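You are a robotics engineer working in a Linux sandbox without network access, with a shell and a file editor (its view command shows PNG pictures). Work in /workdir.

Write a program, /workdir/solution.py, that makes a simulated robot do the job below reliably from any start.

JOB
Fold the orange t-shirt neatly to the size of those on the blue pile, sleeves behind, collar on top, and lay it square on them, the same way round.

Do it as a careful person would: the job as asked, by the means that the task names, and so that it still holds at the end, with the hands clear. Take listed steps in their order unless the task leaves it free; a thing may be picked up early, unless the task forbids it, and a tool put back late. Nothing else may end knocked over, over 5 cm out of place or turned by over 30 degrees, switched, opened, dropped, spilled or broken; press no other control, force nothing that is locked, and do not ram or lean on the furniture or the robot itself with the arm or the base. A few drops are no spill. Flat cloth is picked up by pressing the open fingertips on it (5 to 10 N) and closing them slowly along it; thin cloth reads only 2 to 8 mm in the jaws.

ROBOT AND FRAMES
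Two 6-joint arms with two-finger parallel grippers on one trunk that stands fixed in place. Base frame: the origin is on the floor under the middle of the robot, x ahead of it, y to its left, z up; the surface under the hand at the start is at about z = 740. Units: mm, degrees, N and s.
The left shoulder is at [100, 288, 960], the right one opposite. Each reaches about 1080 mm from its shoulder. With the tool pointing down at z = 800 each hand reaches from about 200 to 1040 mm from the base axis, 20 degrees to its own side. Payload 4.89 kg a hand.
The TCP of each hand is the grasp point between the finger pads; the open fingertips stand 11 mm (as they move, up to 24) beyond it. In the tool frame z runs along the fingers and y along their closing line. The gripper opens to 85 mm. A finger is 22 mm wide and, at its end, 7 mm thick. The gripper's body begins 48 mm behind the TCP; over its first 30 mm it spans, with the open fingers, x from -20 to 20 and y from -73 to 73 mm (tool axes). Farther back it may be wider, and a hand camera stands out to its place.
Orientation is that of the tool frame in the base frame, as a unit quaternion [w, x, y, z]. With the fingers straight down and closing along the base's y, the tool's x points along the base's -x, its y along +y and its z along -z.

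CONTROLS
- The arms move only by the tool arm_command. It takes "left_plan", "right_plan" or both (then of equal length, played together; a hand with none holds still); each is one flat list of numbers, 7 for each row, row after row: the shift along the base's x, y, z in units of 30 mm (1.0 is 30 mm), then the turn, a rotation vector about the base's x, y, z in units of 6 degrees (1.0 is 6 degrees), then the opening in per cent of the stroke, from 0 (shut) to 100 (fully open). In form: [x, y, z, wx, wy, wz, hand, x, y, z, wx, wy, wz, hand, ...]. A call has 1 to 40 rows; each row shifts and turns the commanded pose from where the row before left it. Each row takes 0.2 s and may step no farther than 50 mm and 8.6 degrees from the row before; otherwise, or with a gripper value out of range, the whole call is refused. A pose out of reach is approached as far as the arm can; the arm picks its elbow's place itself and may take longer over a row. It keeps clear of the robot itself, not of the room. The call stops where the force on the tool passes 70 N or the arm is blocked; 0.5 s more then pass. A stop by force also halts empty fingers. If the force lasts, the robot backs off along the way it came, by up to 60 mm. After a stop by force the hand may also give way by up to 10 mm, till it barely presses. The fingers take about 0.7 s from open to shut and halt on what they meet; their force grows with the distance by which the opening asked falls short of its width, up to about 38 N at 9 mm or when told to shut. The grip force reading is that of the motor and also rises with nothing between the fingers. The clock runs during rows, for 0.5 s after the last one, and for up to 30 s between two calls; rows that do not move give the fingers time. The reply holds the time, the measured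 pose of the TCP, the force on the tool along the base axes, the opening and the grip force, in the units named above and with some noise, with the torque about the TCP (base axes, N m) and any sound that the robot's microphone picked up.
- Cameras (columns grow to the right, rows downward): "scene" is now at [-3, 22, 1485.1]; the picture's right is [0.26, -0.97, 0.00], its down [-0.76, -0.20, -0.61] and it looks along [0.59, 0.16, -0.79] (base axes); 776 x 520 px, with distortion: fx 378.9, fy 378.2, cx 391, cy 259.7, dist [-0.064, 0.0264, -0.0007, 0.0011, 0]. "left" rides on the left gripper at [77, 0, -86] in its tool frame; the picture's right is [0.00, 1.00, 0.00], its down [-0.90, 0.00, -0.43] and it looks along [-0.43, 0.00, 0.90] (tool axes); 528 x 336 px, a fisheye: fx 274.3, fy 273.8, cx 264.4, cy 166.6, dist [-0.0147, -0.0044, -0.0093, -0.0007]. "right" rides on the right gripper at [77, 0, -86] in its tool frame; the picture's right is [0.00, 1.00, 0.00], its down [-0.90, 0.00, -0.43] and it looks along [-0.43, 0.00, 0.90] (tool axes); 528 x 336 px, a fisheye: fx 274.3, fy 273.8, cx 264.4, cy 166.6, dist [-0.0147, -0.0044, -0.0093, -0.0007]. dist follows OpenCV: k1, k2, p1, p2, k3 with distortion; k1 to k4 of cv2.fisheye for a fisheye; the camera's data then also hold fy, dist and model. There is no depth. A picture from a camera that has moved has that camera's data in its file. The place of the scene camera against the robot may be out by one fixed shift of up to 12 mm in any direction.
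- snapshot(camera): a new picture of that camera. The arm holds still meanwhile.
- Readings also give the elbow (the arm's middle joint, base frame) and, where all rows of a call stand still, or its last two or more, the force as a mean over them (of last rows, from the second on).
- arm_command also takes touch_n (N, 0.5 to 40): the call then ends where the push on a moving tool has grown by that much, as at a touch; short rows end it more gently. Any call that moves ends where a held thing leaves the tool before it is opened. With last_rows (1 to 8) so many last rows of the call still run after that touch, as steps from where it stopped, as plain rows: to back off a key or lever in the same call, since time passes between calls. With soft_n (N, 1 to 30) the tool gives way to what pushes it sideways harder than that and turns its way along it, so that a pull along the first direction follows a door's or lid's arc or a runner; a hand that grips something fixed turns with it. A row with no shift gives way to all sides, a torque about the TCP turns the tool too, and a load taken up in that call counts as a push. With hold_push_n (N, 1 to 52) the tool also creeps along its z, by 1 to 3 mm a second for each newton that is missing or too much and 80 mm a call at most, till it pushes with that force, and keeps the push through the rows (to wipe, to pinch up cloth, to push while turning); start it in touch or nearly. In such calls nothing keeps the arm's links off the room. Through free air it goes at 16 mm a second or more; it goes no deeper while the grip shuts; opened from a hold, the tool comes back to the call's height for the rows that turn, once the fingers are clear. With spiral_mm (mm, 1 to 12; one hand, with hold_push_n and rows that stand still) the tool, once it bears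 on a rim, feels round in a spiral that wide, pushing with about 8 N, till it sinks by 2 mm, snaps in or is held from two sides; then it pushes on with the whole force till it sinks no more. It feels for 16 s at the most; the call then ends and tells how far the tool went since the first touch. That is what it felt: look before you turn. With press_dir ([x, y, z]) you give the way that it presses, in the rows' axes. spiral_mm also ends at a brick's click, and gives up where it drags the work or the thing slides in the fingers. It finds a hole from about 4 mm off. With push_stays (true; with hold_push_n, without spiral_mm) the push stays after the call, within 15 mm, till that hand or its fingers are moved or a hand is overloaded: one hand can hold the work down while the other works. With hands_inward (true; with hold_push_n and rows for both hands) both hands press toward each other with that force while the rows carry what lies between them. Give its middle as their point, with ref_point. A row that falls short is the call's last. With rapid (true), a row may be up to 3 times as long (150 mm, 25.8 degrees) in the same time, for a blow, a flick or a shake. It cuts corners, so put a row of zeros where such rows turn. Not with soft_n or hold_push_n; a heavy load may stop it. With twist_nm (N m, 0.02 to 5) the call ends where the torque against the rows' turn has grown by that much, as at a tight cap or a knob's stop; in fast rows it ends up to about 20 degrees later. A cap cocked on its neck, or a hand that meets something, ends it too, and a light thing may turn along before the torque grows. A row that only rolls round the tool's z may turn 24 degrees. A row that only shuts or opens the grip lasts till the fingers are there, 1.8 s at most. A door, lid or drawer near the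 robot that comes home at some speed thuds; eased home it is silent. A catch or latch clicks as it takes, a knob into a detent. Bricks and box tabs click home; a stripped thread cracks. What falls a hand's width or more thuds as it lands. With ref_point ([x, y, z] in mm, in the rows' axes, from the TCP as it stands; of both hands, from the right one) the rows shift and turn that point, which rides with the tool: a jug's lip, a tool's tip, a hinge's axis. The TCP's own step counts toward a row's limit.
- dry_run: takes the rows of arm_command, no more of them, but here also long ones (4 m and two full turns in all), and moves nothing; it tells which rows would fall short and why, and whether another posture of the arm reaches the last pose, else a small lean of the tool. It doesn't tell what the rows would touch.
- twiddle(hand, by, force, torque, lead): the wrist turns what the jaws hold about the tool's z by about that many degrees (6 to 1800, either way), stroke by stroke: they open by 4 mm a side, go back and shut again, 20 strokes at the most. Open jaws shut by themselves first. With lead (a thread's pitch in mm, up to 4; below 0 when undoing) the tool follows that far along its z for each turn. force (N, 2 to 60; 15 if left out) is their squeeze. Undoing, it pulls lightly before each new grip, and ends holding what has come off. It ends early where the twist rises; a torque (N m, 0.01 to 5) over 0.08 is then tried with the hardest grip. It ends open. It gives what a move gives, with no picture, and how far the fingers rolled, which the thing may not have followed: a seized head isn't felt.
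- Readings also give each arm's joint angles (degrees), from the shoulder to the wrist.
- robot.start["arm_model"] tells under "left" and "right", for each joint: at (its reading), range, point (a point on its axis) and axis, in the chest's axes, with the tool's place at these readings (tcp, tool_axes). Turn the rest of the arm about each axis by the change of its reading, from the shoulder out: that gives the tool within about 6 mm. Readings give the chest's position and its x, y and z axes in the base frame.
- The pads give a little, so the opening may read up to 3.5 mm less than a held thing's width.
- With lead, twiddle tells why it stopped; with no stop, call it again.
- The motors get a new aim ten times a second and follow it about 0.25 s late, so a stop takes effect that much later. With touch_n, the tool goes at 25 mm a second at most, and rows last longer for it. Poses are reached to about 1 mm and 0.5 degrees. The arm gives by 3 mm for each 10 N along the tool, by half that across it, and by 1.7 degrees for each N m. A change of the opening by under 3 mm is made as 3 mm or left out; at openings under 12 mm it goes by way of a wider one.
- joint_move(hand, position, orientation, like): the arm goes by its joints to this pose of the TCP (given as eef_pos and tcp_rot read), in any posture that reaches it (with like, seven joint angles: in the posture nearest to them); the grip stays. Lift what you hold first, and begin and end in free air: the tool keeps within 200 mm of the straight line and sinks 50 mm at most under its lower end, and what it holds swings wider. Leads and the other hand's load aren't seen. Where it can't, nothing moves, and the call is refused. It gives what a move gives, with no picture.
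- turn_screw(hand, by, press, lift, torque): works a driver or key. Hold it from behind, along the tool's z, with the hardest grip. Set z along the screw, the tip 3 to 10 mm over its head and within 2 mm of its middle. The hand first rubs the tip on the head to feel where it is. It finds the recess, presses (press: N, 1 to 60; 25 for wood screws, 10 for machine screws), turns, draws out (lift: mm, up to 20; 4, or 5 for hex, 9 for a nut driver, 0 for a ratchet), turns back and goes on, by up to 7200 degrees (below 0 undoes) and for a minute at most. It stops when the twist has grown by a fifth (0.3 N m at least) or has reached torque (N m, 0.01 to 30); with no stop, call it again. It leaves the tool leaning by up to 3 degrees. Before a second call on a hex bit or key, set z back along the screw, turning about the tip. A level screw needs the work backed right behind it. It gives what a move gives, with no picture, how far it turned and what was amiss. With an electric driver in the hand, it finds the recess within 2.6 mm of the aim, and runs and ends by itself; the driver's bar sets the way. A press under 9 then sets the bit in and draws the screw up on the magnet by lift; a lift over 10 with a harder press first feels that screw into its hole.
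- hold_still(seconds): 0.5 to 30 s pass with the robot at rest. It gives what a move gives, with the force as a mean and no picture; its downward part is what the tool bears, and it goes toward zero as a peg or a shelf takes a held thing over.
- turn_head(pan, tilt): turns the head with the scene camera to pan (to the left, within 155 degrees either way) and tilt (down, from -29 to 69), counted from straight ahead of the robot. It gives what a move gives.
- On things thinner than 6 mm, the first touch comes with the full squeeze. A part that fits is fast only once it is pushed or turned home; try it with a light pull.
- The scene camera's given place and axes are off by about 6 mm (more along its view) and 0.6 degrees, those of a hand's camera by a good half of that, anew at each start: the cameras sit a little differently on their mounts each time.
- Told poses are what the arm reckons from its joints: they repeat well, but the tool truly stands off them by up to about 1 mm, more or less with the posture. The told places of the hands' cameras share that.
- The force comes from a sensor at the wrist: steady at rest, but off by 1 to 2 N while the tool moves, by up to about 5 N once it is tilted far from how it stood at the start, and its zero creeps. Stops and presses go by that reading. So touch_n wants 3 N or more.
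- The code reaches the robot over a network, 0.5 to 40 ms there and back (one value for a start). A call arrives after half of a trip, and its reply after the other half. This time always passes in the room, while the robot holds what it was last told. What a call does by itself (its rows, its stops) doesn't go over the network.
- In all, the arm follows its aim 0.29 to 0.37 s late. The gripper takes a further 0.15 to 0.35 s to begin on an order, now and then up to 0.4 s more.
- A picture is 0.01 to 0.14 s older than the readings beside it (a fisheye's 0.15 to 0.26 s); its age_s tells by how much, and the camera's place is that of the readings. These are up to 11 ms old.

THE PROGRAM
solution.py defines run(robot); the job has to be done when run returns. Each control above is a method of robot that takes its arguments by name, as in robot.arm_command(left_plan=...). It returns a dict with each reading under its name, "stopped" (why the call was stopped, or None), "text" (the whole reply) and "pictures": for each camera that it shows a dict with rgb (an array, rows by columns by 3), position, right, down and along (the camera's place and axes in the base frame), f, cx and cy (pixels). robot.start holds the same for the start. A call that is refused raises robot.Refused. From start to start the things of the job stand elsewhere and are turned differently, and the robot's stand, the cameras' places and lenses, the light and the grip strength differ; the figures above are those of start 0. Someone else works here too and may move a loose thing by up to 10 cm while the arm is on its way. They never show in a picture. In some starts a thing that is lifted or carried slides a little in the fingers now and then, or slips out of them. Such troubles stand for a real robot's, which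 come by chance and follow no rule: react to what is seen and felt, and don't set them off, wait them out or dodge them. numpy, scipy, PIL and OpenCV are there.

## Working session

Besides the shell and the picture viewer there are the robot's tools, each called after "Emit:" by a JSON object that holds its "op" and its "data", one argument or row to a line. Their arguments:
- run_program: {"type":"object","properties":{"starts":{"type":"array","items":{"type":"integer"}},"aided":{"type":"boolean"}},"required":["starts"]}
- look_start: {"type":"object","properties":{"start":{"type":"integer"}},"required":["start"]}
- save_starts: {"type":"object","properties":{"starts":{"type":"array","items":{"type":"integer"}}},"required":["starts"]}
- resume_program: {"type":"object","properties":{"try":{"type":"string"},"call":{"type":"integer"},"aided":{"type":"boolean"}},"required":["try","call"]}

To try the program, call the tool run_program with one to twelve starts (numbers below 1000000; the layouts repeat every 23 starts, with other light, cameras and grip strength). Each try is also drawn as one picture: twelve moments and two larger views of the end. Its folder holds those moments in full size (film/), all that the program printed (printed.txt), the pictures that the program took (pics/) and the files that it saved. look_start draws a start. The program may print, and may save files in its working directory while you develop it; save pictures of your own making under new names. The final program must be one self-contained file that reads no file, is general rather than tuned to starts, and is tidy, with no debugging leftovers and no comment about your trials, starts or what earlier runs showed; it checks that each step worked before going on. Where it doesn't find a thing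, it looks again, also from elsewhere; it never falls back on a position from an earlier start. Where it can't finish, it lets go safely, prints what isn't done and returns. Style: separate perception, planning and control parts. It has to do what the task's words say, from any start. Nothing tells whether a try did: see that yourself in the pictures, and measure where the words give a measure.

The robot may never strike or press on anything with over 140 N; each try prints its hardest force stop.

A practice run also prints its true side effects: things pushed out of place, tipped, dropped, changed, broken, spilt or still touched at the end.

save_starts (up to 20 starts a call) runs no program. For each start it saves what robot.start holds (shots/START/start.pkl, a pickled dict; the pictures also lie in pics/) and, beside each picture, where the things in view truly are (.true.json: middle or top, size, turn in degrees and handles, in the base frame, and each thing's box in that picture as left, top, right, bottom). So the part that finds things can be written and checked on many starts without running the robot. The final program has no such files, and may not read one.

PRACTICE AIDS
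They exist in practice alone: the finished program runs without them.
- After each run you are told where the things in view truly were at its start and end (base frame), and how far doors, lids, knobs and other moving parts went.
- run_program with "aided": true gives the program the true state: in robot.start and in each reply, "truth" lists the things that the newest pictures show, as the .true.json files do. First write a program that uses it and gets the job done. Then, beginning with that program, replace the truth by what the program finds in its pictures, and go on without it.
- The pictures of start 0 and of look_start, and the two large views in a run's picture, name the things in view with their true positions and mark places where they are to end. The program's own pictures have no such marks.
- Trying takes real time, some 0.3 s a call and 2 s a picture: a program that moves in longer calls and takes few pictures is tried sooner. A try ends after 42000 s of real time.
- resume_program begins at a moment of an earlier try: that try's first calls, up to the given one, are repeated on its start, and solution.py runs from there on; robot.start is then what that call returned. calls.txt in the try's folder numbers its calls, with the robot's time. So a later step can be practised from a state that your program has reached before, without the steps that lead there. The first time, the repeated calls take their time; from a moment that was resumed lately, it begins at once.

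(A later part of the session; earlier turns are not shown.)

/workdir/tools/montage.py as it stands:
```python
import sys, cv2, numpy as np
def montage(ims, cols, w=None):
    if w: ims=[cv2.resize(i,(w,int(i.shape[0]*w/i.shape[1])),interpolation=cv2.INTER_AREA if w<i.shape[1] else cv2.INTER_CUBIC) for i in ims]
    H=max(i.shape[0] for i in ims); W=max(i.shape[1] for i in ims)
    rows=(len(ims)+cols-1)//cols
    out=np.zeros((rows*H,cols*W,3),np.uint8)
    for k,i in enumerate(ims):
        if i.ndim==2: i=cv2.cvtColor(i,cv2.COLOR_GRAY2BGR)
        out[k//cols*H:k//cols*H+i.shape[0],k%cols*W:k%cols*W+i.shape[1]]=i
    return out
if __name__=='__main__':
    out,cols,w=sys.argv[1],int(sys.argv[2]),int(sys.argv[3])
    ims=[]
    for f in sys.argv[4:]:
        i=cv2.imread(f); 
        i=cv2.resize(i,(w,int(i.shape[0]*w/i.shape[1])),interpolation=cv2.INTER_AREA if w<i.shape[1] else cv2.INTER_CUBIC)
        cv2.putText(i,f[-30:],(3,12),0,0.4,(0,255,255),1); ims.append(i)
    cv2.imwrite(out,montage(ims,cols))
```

View /workdir/view/o.png

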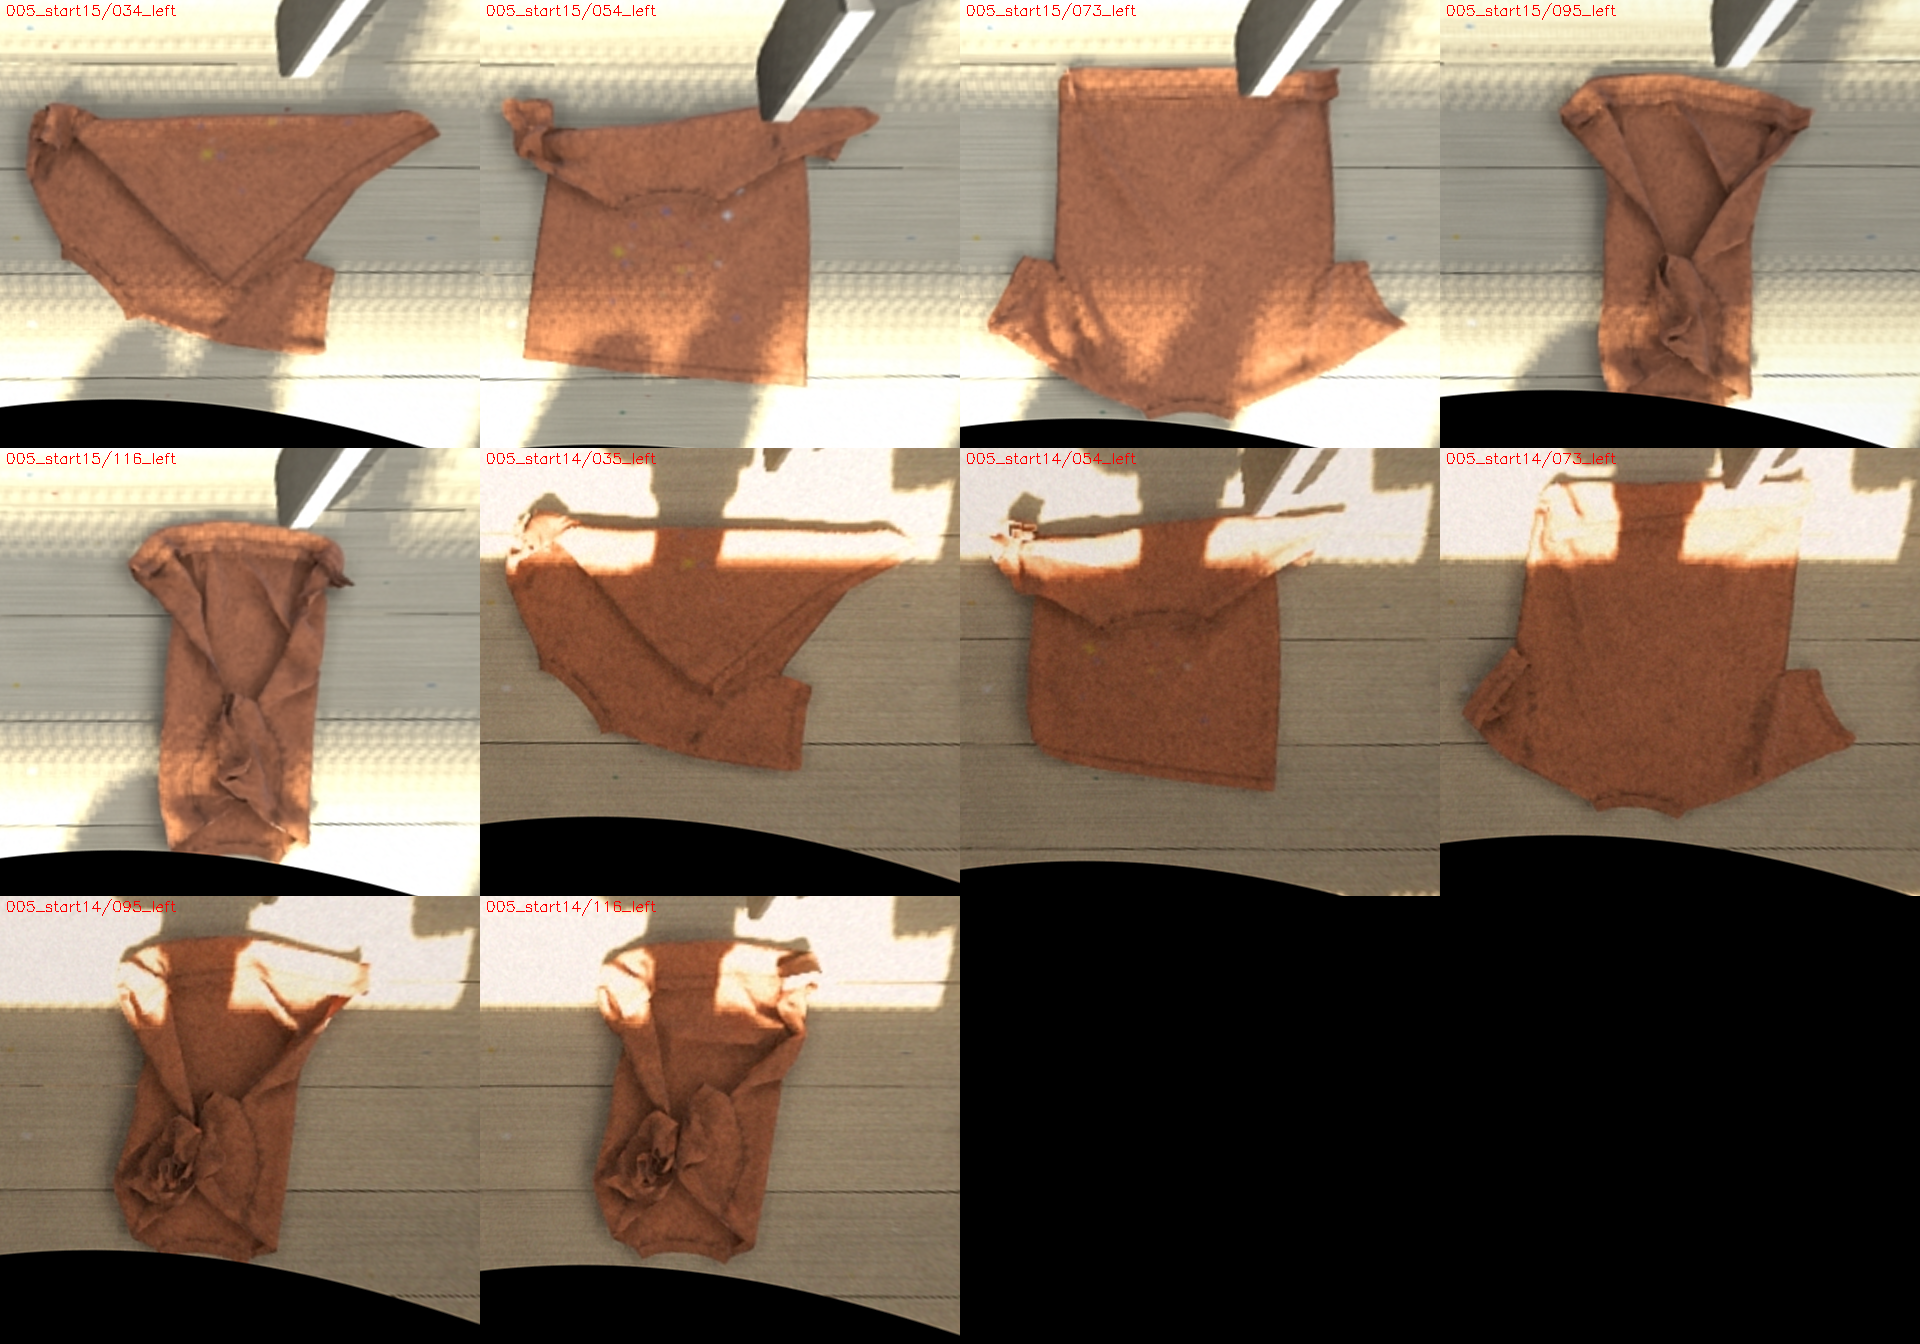

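```bash
cd /workdir; ls runs/005_start15/pics/*.png | xargs -n1 basename | tr '\n' ' ' | cut -c300-; cd runs/005_start15/pics; python3 /workdir/tools/montage.py /workdir/view/m1.png 3 600 057_left.png 061_left.png 062_right.png 076_left.png 080_left.png 084_left.png 089_right.png 098_left.png 095_left.png 2>&1 | tail -1
```

```text
g 043_right.png 045_scene.png 047_scene.png 049_scene.png 053_scene.png 054_left.png 055_right.png 057_left.png 058_right.png 062_left.png 063_right.png 065_scene.png 067_scene.png 069_scene.png 072_scene.png 073_left.png 074_right.png 076_left.png 077_right.png 081_left.png 082_right.png 084_scene.png 085_left.png 090_scene.png 091_right.png 094_scene.png 095_left.png 096_right.png 098_left.png 099_right.png 103_left.png 104_right.png 106_scene.png 107_left.png 111_scene.png 112_right.png 115_scene.png 116_left.png 117_right.png 119_scene.png 
AttributeError: 'NoneType' object has no attribute 'shape'
```

View /workdir/view/m1.png

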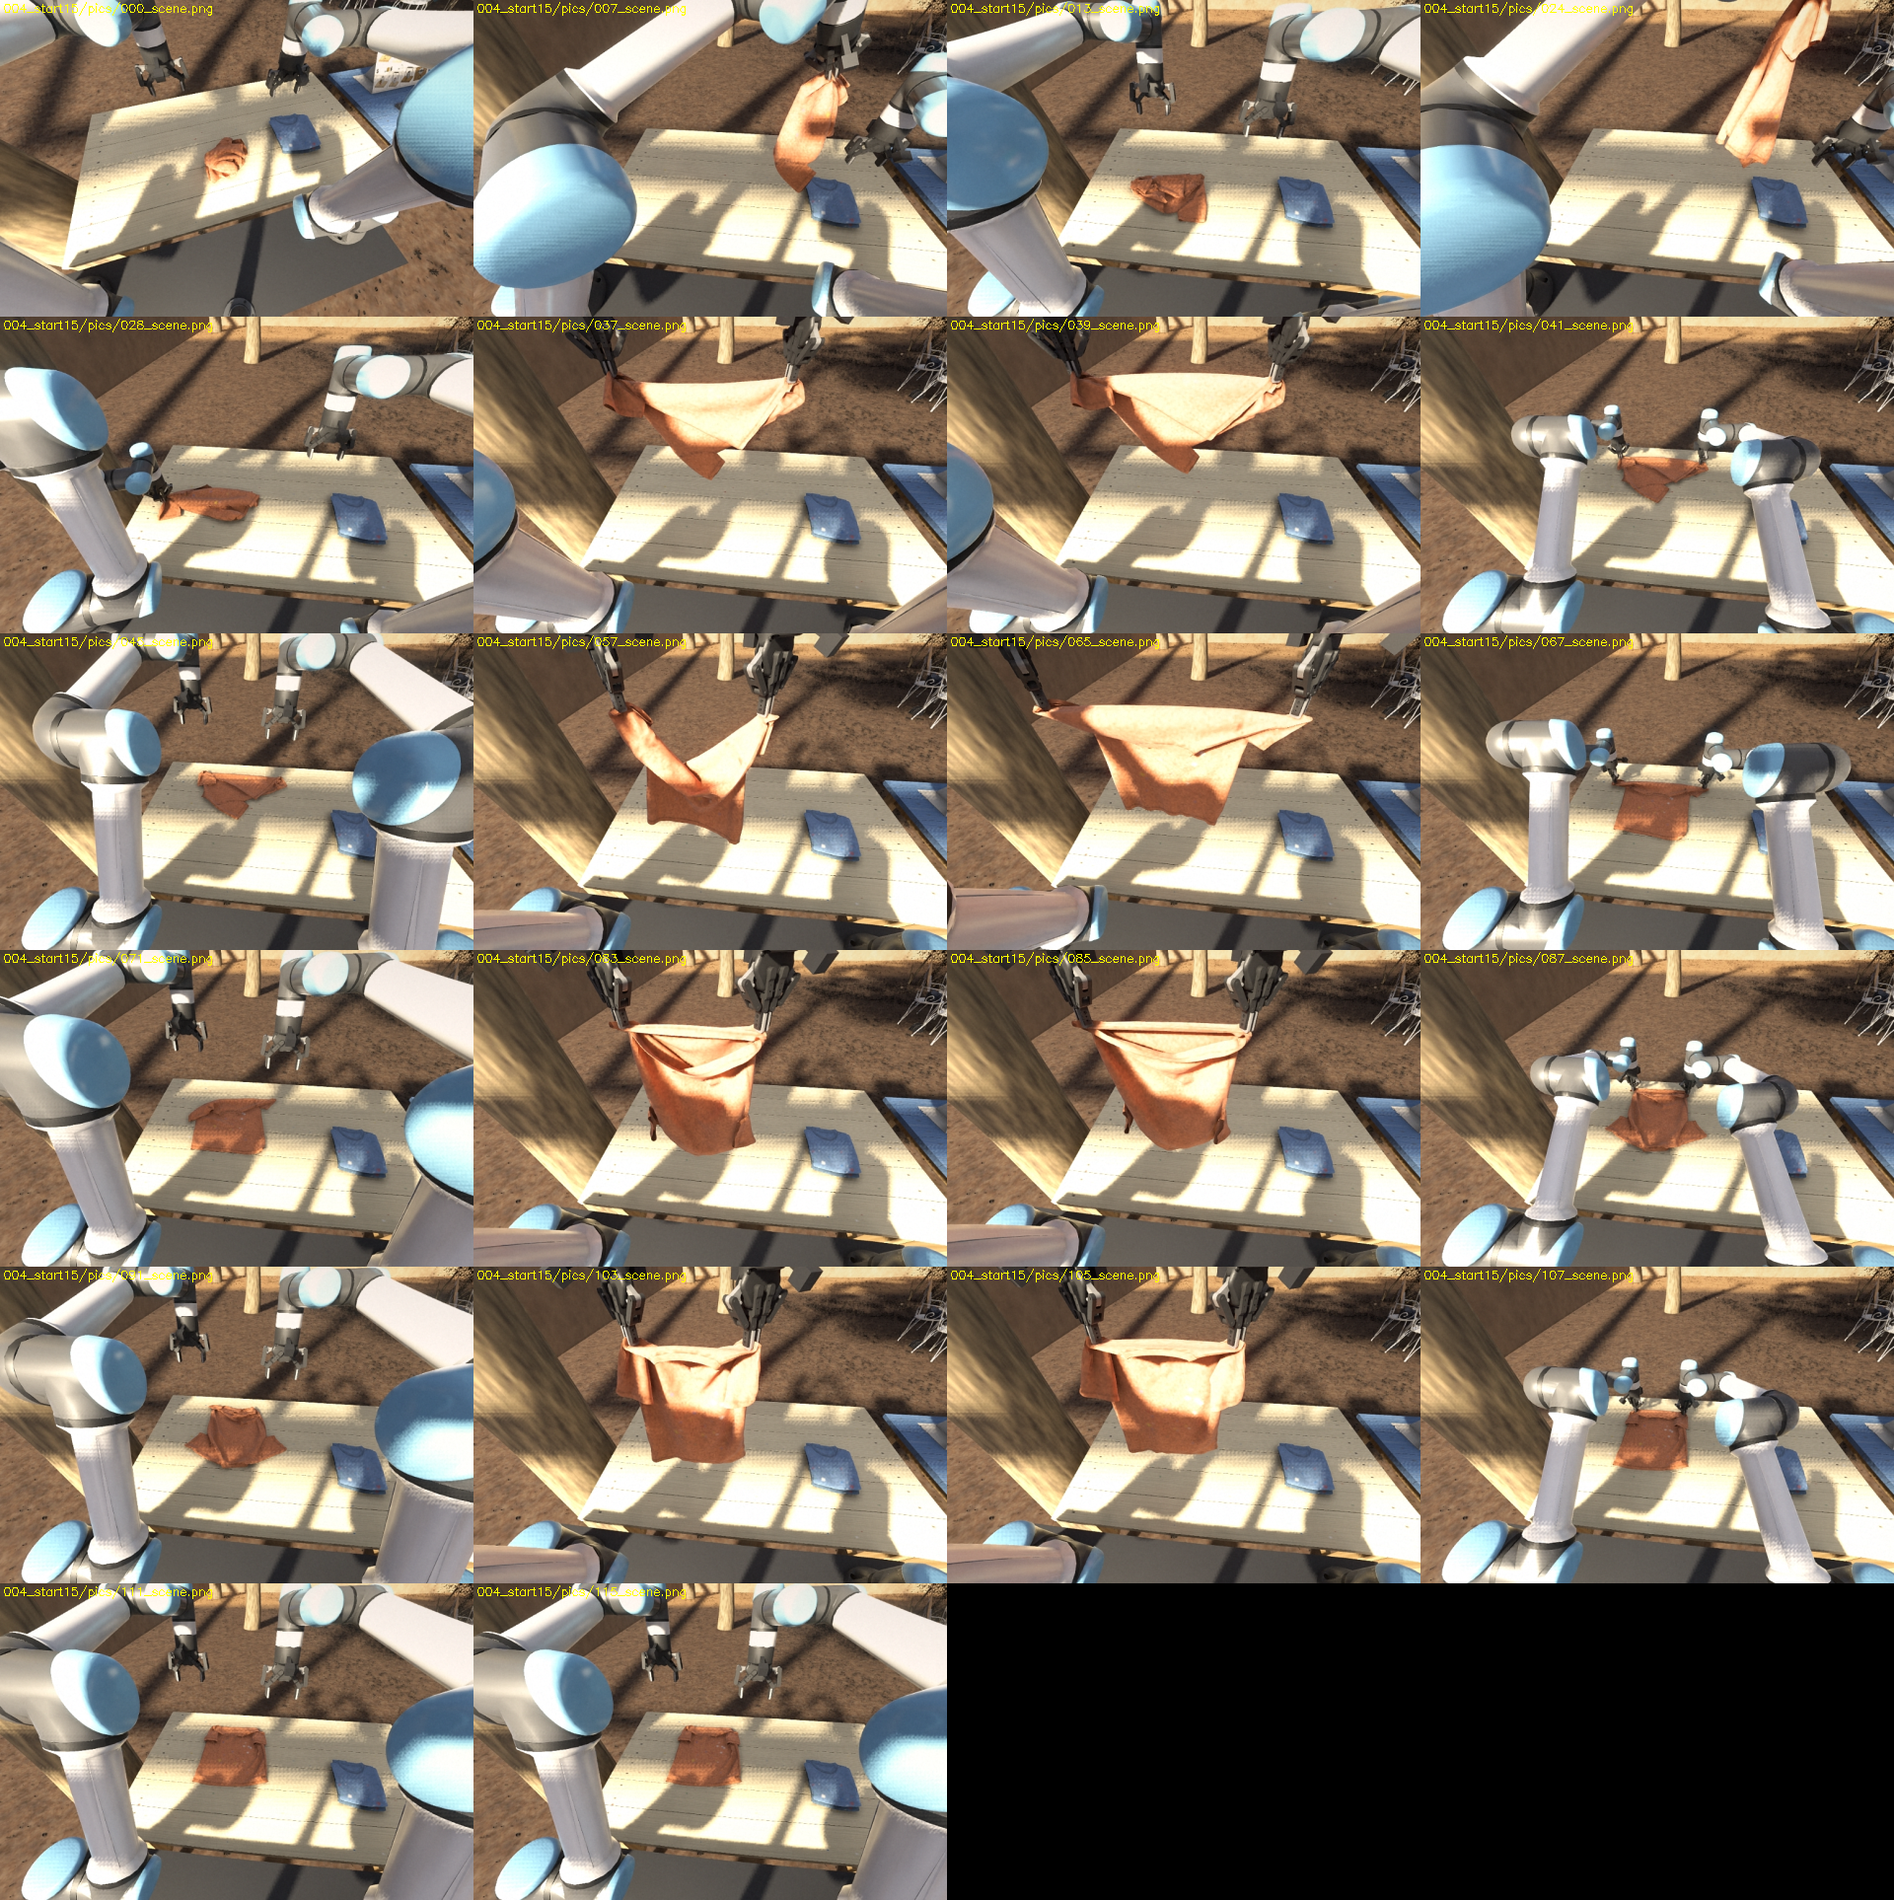

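```bash
cd /workdir/runs/005_start15/pics; python3 /workdir/tools/montage.py /workdir/view/c1.png 3 560 057_left.png 062_left.png 063_right.png 076_left.png 081_left.png 085_left.png 091_right.png 098_left.png 099_right.png 2>&1 | tail -1
```

```text
(no output)
```

View /workdir/view/c1.png

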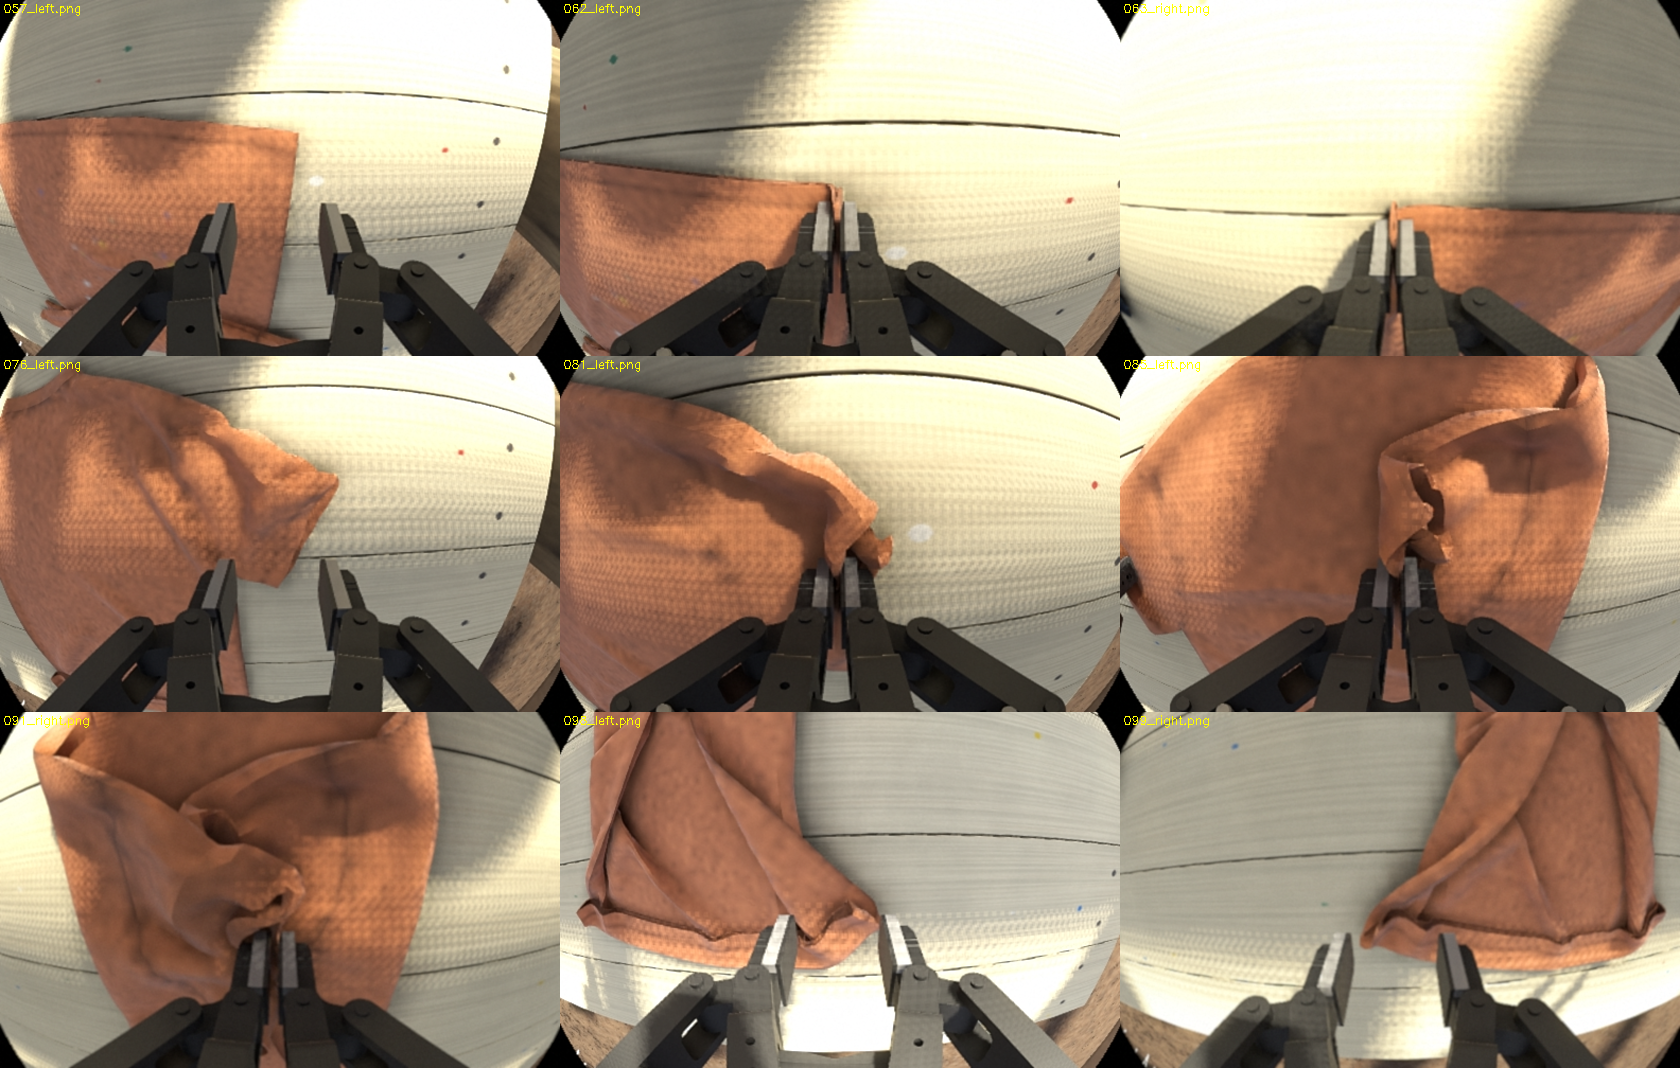

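```bash
cd /workdir && ls -la . src tools runs runs/005_start14 && cat src/exp_base.py
```

```text
.:
total 52
drwxr-xr-x  9 agent agent  4096 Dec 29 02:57 .
drwxr-xr-x 22 root  root   4096 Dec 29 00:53 ..
drwxr-xr-x  2 agent agent  4096 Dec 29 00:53 pics
drwxr-xr-x  7 agent agent  4096 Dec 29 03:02 runs
drwxr-xr-x 27 agent agent  4096 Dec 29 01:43 shots
-rw-r--r--  1 agent agent 13238 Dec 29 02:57 solution.py
drwxr-xr-x  2 agent agent  4096 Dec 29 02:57 src
drwxr-xr-x  3 agent agent  4096 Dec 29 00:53 start0
drwxr-xr-x  2 agent agent  4096 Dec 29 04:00 tools
drwxr-xr-x  2 agent agent  4096 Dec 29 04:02 view

runs:
total 28
drwxr-xr-x 7 agent agent 4096 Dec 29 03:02 .
drwxr-xr-x 9 agent agent 4096 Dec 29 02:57 ..
drwxr-xr-x 4 agent agent 4096 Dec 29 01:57 003_start0
drwxr-xr-x 4 agent agent 4096 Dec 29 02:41 004_start14
drwxr-xr-x 4 agent agent 4096 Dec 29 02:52 004_start15
drwxr-xr-x 4 agent agent 4096 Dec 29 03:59 005_start14
drwxr-xr-x 4 agent agent 4096 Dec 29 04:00 005_start15

runs/005_start14:
total 1848
drwxr-xr-x 4 agent agent    4096 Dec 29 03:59 .
drwxr-xr-x 7 agent agent    4096 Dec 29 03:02 ..
-rw-r--r-- 1 agent agent    2275 Jan  1  1970 calls.txt
drwxr-xr-x 2 agent agent    4096 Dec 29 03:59 film
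-rw-r--r-- 1 agent agent 1670606 Jan  1  1970 film.png
-rw-r--r-- 1 agent agent  169580 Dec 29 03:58 log.pkl
drwxr-xr-x 2 agent agent    4096 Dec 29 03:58 pics
-rw-r--r-- 1 agent agent    8944 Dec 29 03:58 printed.txt
-rw-r--r-- 1 agent agent   13238 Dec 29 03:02 solution.py

src:
total 40
drwxr-xr-x 2 agent agent 4096 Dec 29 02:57 .
drwxr-xr-x 9 agent agent 4096 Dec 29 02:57 ..
-rw-r--r-- 1 agent agent  646 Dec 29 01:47 e1.py
-rw-r--r-- 1 agent agent 4616 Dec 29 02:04 e2.py
-rw-r--r-- 1 agent agent 2662 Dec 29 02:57 e3.py
-rw-r--r-- 1 agent agent 4187 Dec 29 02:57 e3lib.py
-rw-r--r-- 1 agent agent 6389 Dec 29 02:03 exp_base.py

tools:
total 24
drwxr-xr-x 2 agent agent 4096 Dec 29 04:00 .
drwxr-xr-x 9 agent agent 4096 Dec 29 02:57 ..
-rw-r--r-- 1 agent agent 1129 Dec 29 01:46 geo.py
-rw-r--r-- 1 agent agent  613 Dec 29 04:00 looks.py
-rw-r--r-- 1 agent agent 2028 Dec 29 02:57 mock0.py
-rw-r--r-- 1 agent agent  913 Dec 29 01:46 montage.py
import numpy as np, cv2, time, os, sys, pickle
from scipy.spatial.transform import Rotation as Rot, Slerp
HANDS=('left','right'); SIDE={'left':1,'right':-1}
TZ=740.; TIP=23.
T0=time.time()
def unit(v):
    v=np.asarray(v,float); return v/max(np.linalg.norm(v),1e-9)
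def heading(a): return np.array([np.cos(np.radians(a)),np.sin(np.radians(a))])
def angle(v): return float(np.degrees(np.arctan2(v[1],v[0])))
def wrap(a): return (a+180)%360-180
def P(xy,z): return np.array([xy[0],xy[1],z],float)
def down(yaw=0.,lean=(0,0)):
    """fingers down; yaw 0: closing along y, camera toward the robot; lean: fingers point that way, degrees"""
    return Rot.from_rotvec([lean[1],-lean[0],0],degrees=True)*Rot.from_euler('z',yaw,degrees=True)*Rot.from_quat([0,1,0,0])
def ik(h,tip,R):
    s=SIDE[h]; M=R.as_matrix(); a=M[:,2]
    W=tip-(242+TIP)*a-np.array([60,420*s,960.])
    rho=np.hypot(W[0],W[1]); phi=np.arctan2(W[1],W[0])+s*np.arcsin(min(134/rho,1))
    u=np.array([np.cos(phi),np.sin(phi),0]); n=np.array([-u[1],u[0],0])
    e=np.cross(a,n); sin5=np.linalg.norm(e); e/=sin5
    V=W-100*e; d=np.hypot(V@u,V[2])
    q6=np.degrees(np.arctan2(-e@M[:,1],-e@M[:,0]))
    return dict(d=d,q6=q6,sin5=sin5,vz=V[2]+960,u=u,rho=rho)
def air_pose(h,tip,yaw,dmax=780):
    r=unit(np.array(tip[:2])-[60,420*SIDE[h]])
    r=heading(angle(r)+SIDE[h]*10)
    for t in range(0,100,3):
        R=down(yaw,r*t)
        if ik(h,np.array(tip,float),R)['d']<dmax: break
    return R
def pinch_pose(h,tip,yaw,dmax=795):
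    for t in range(0,46,3):
        for sg in (1,-1):
            R=down(yaw,heading(yaw)*t*sg)
            if ik(h,np.array(tip,float),R)['d']<dmax: return R
    return air_pose(h,tip,yaw)
def best_yaw(h,xy,closing):
    rad=angle(np.array(xy[:2])-[60,420*SIDE[h]])+SIDE[h]*12
    y=closing+90
    return rad+(y-rad+90)%180-90
def project(c,Pt):
    Pt=np.asarray(Pt,float); d=Pt-c['position']
    x=d@c['right']; y=d@c['down']; z=d@c['along']; k=c['dist']
    if c['model']=='fisheye':
        r=np.hypot(x,y); th=np.arctan2(r,z); t2=th*th
        s=th*(1+t2*(k[0]+t2*(k[1]+t2*(k[2]+t2*k[3]))))/np.maximum(r,1e-9); u=x*s; v=y*s; ok=th<1.0
    else:
        zz=np.maximum(z,1e-6); a=x/zz; b=y/zz; r2=a*a+b*b; g=1+r2*(k[0]+r2*(k[1]+r2*k[4]))
        u=a*g+2*k[2]*a*b+k[3]*(r2+2*a*a); v=b*g+k[2]*(r2+2*b*b)+2*k[3]*a*b; ok=(z>0)&(r2<3)
    uv=np.stack([u*c['f']+c['cx'],v*c['fy']+c['cy']],-1); uv[~ok]=-1000
    return uv
def orange_points(c,box,z=748,res=3.):
    X,Y=np.meshgrid(np.arange(box[0],box[1],res),np.arange(box[2],box[3],res),indexing='ij')
    uv=project(c,np.stack([X,Y,np.full_like(X,z)],-1)).astype(np.float32)
    im=cv2.GaussianBlur(cv2.remap(c['rgb'],uv[...,0],uv[...,1],cv2.INTER_LINEAR).astype(np.float32),(0,0),0.8)
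    r,g,b=im[...,0],im[...,1],im[...,2]
    m=(((r-g)/(r+15)>0.2)|((r>235)&(r-g>22))).astype(np.uint8)
    m=cv2.morphologyEx(m,cv2.MORPH_OPEN,np.ones((3,3),np.uint8))
    n,lab,st,_=cv2.connectedComponentsWithStats(m)
    if n<2: return np.zeros((0,2))
    keep=[i for i in range(1,n) if st[i,4]>0.15*st[1:,4].max()]
    m=np.isin(lab,keep)
    return np.stack([X[m],Y[m]],-1)
class Arms:
    def __init__(s,robot):
        s.r=robot; s.last=robot.start; s.n=0; s.log=[]
        s.grip={h:(100. if robot.start[h+'_gripper_width']>80 else (0. if robot.start[h+'_gripper_width']<15 else robot.start[h+'_gripper_width']/0.85)) for h in HANDS}
        s.truth=robot.start.get('truth')
    def rot(s,h):
        q=s.last[h+'_tcp_rot']; return Rot.from_quat([q[1],q[2],q[3],q[0]])
    def tip(s,h): return np.array(s.last[h+'_eef_pos'],float)+TIP*s.rot(h).apply([0,0,1])
    def force(s,h): return np.array(s.last[h+'_wrist_force'],float)
    def shirt(s):
        th=s.truth; th=th['things'] if isinstance(th,dict) else th
        for t in th or []:
            if 'orange' in t['name']: s._sh=t
        return s._sh
    def rep(s,tag=''):
        l=s.last
        print(f"#{s.n} {tag} t{l['time_s']} W{time.time()-T0:.0f}",(l['stopped'] or '')[:70],*[f"| {h[0]} {s.tip(h).round().astype(int).tolist()} F{l[h+'_wrist_force']} w{l[h+'_gripper_width']}" for h in HANDS],flush=True)
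    def rept(s):
        if s.truth:
            t=s.shirt(); print('     truth',np.array(t['own_corners']).astype(int).tolist(),'neck',t['neck'],'open',t['lies_open'],'top',t['top_z'],{k:v for k,v in t.items() if k not in('name','box','corners','own_corners','neck','lies_open','top_z','centre')},flush=True)
    def move(s,tag='',step=45.,turn=8.,wait=0,**kw):
        ways={h:kw.pop(h) for h in HANDS if h in kw}
        ways={h:(w if isinstance(w,list) else [w]) for h,w in ways.items()}
        cur={h:(s.tip(h),s.rot(h),s.grip[h]) for h in ways}
        rows={h:[] for h in ways}
        if step>48 or turn>8.5: kw['rapid']=True
        for k in range(max(len(w) for w in ways.values())):
            d={}
            for h,w in ways.items():
                p,r,g=(tuple(w[k])+(None,None))[:3] if k<len(w) else (None,None,None)
                p=cur[h][0] if p is None else np.array(p,float); r=cur[h][1] if r is None else r; g=cur[h][2] if g is None else g
                d[h]=(cur[h][0],cur[h][1],p-cur[h][0],(r*cur[h][1].inv()).as_rotvec(degrees=True),g); cur[h]=(p,r,g)
            n=int(max(1,*[np.ceil(max(np.linalg.norm(a)/step,np.linalg.norm(b)/turn)) for _,_,a,b,_ in d.values()]))
            for h,(p0,r0,a,b,g) in d.items():
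                tcp=[p0+a*i/n-TIP*(Rot.from_rotvec(b*i/n,degrees=True)*r0).apply([0,0,1]) for i in range(n+1)]
                rows[h]+=[[*((tcp[i+1]-tcp[i])/30),*(b/n/6),g] for i in range(n)]
        for h in ways: rows[h]+=[[0]*6+[cur[h][2]]]*wait
        return s.rows(rows,tag,**kw)
    def rows(s,rows,tag='',**kw):
        n=len(next(iter(rows.values())))
        for i in range(0,n,40):
            s.take(s.r.arm_command(**{h+'_plan':[float(v) for r in rr[i:i+40] for v in r] for h,rr in rows.items()},**kw),f'{tag}({n})')
            if s.last['stopped']: break
        for h in rows: s.grip[h]=rows[h][-1][6]
        return s.last
    def take(s,reply,tag):
        s.n+=1; s.last=reply; s.truth=reply.get('truth',s.truth); s.rep(tag)
        s.log.append({k:v for k,v in reply.items() if k!='pictures'})
    def snap(s,c):
        r=s.r.snapshot(camera=c); s.n+=1; s.truth=r.get('truth',s.truth); s.log.append(dict(snap=c,truth=r.get('truth')))
        pickle.dump(s.log,open('log.pkl','wb'))
        return r['pictures'][c]
```

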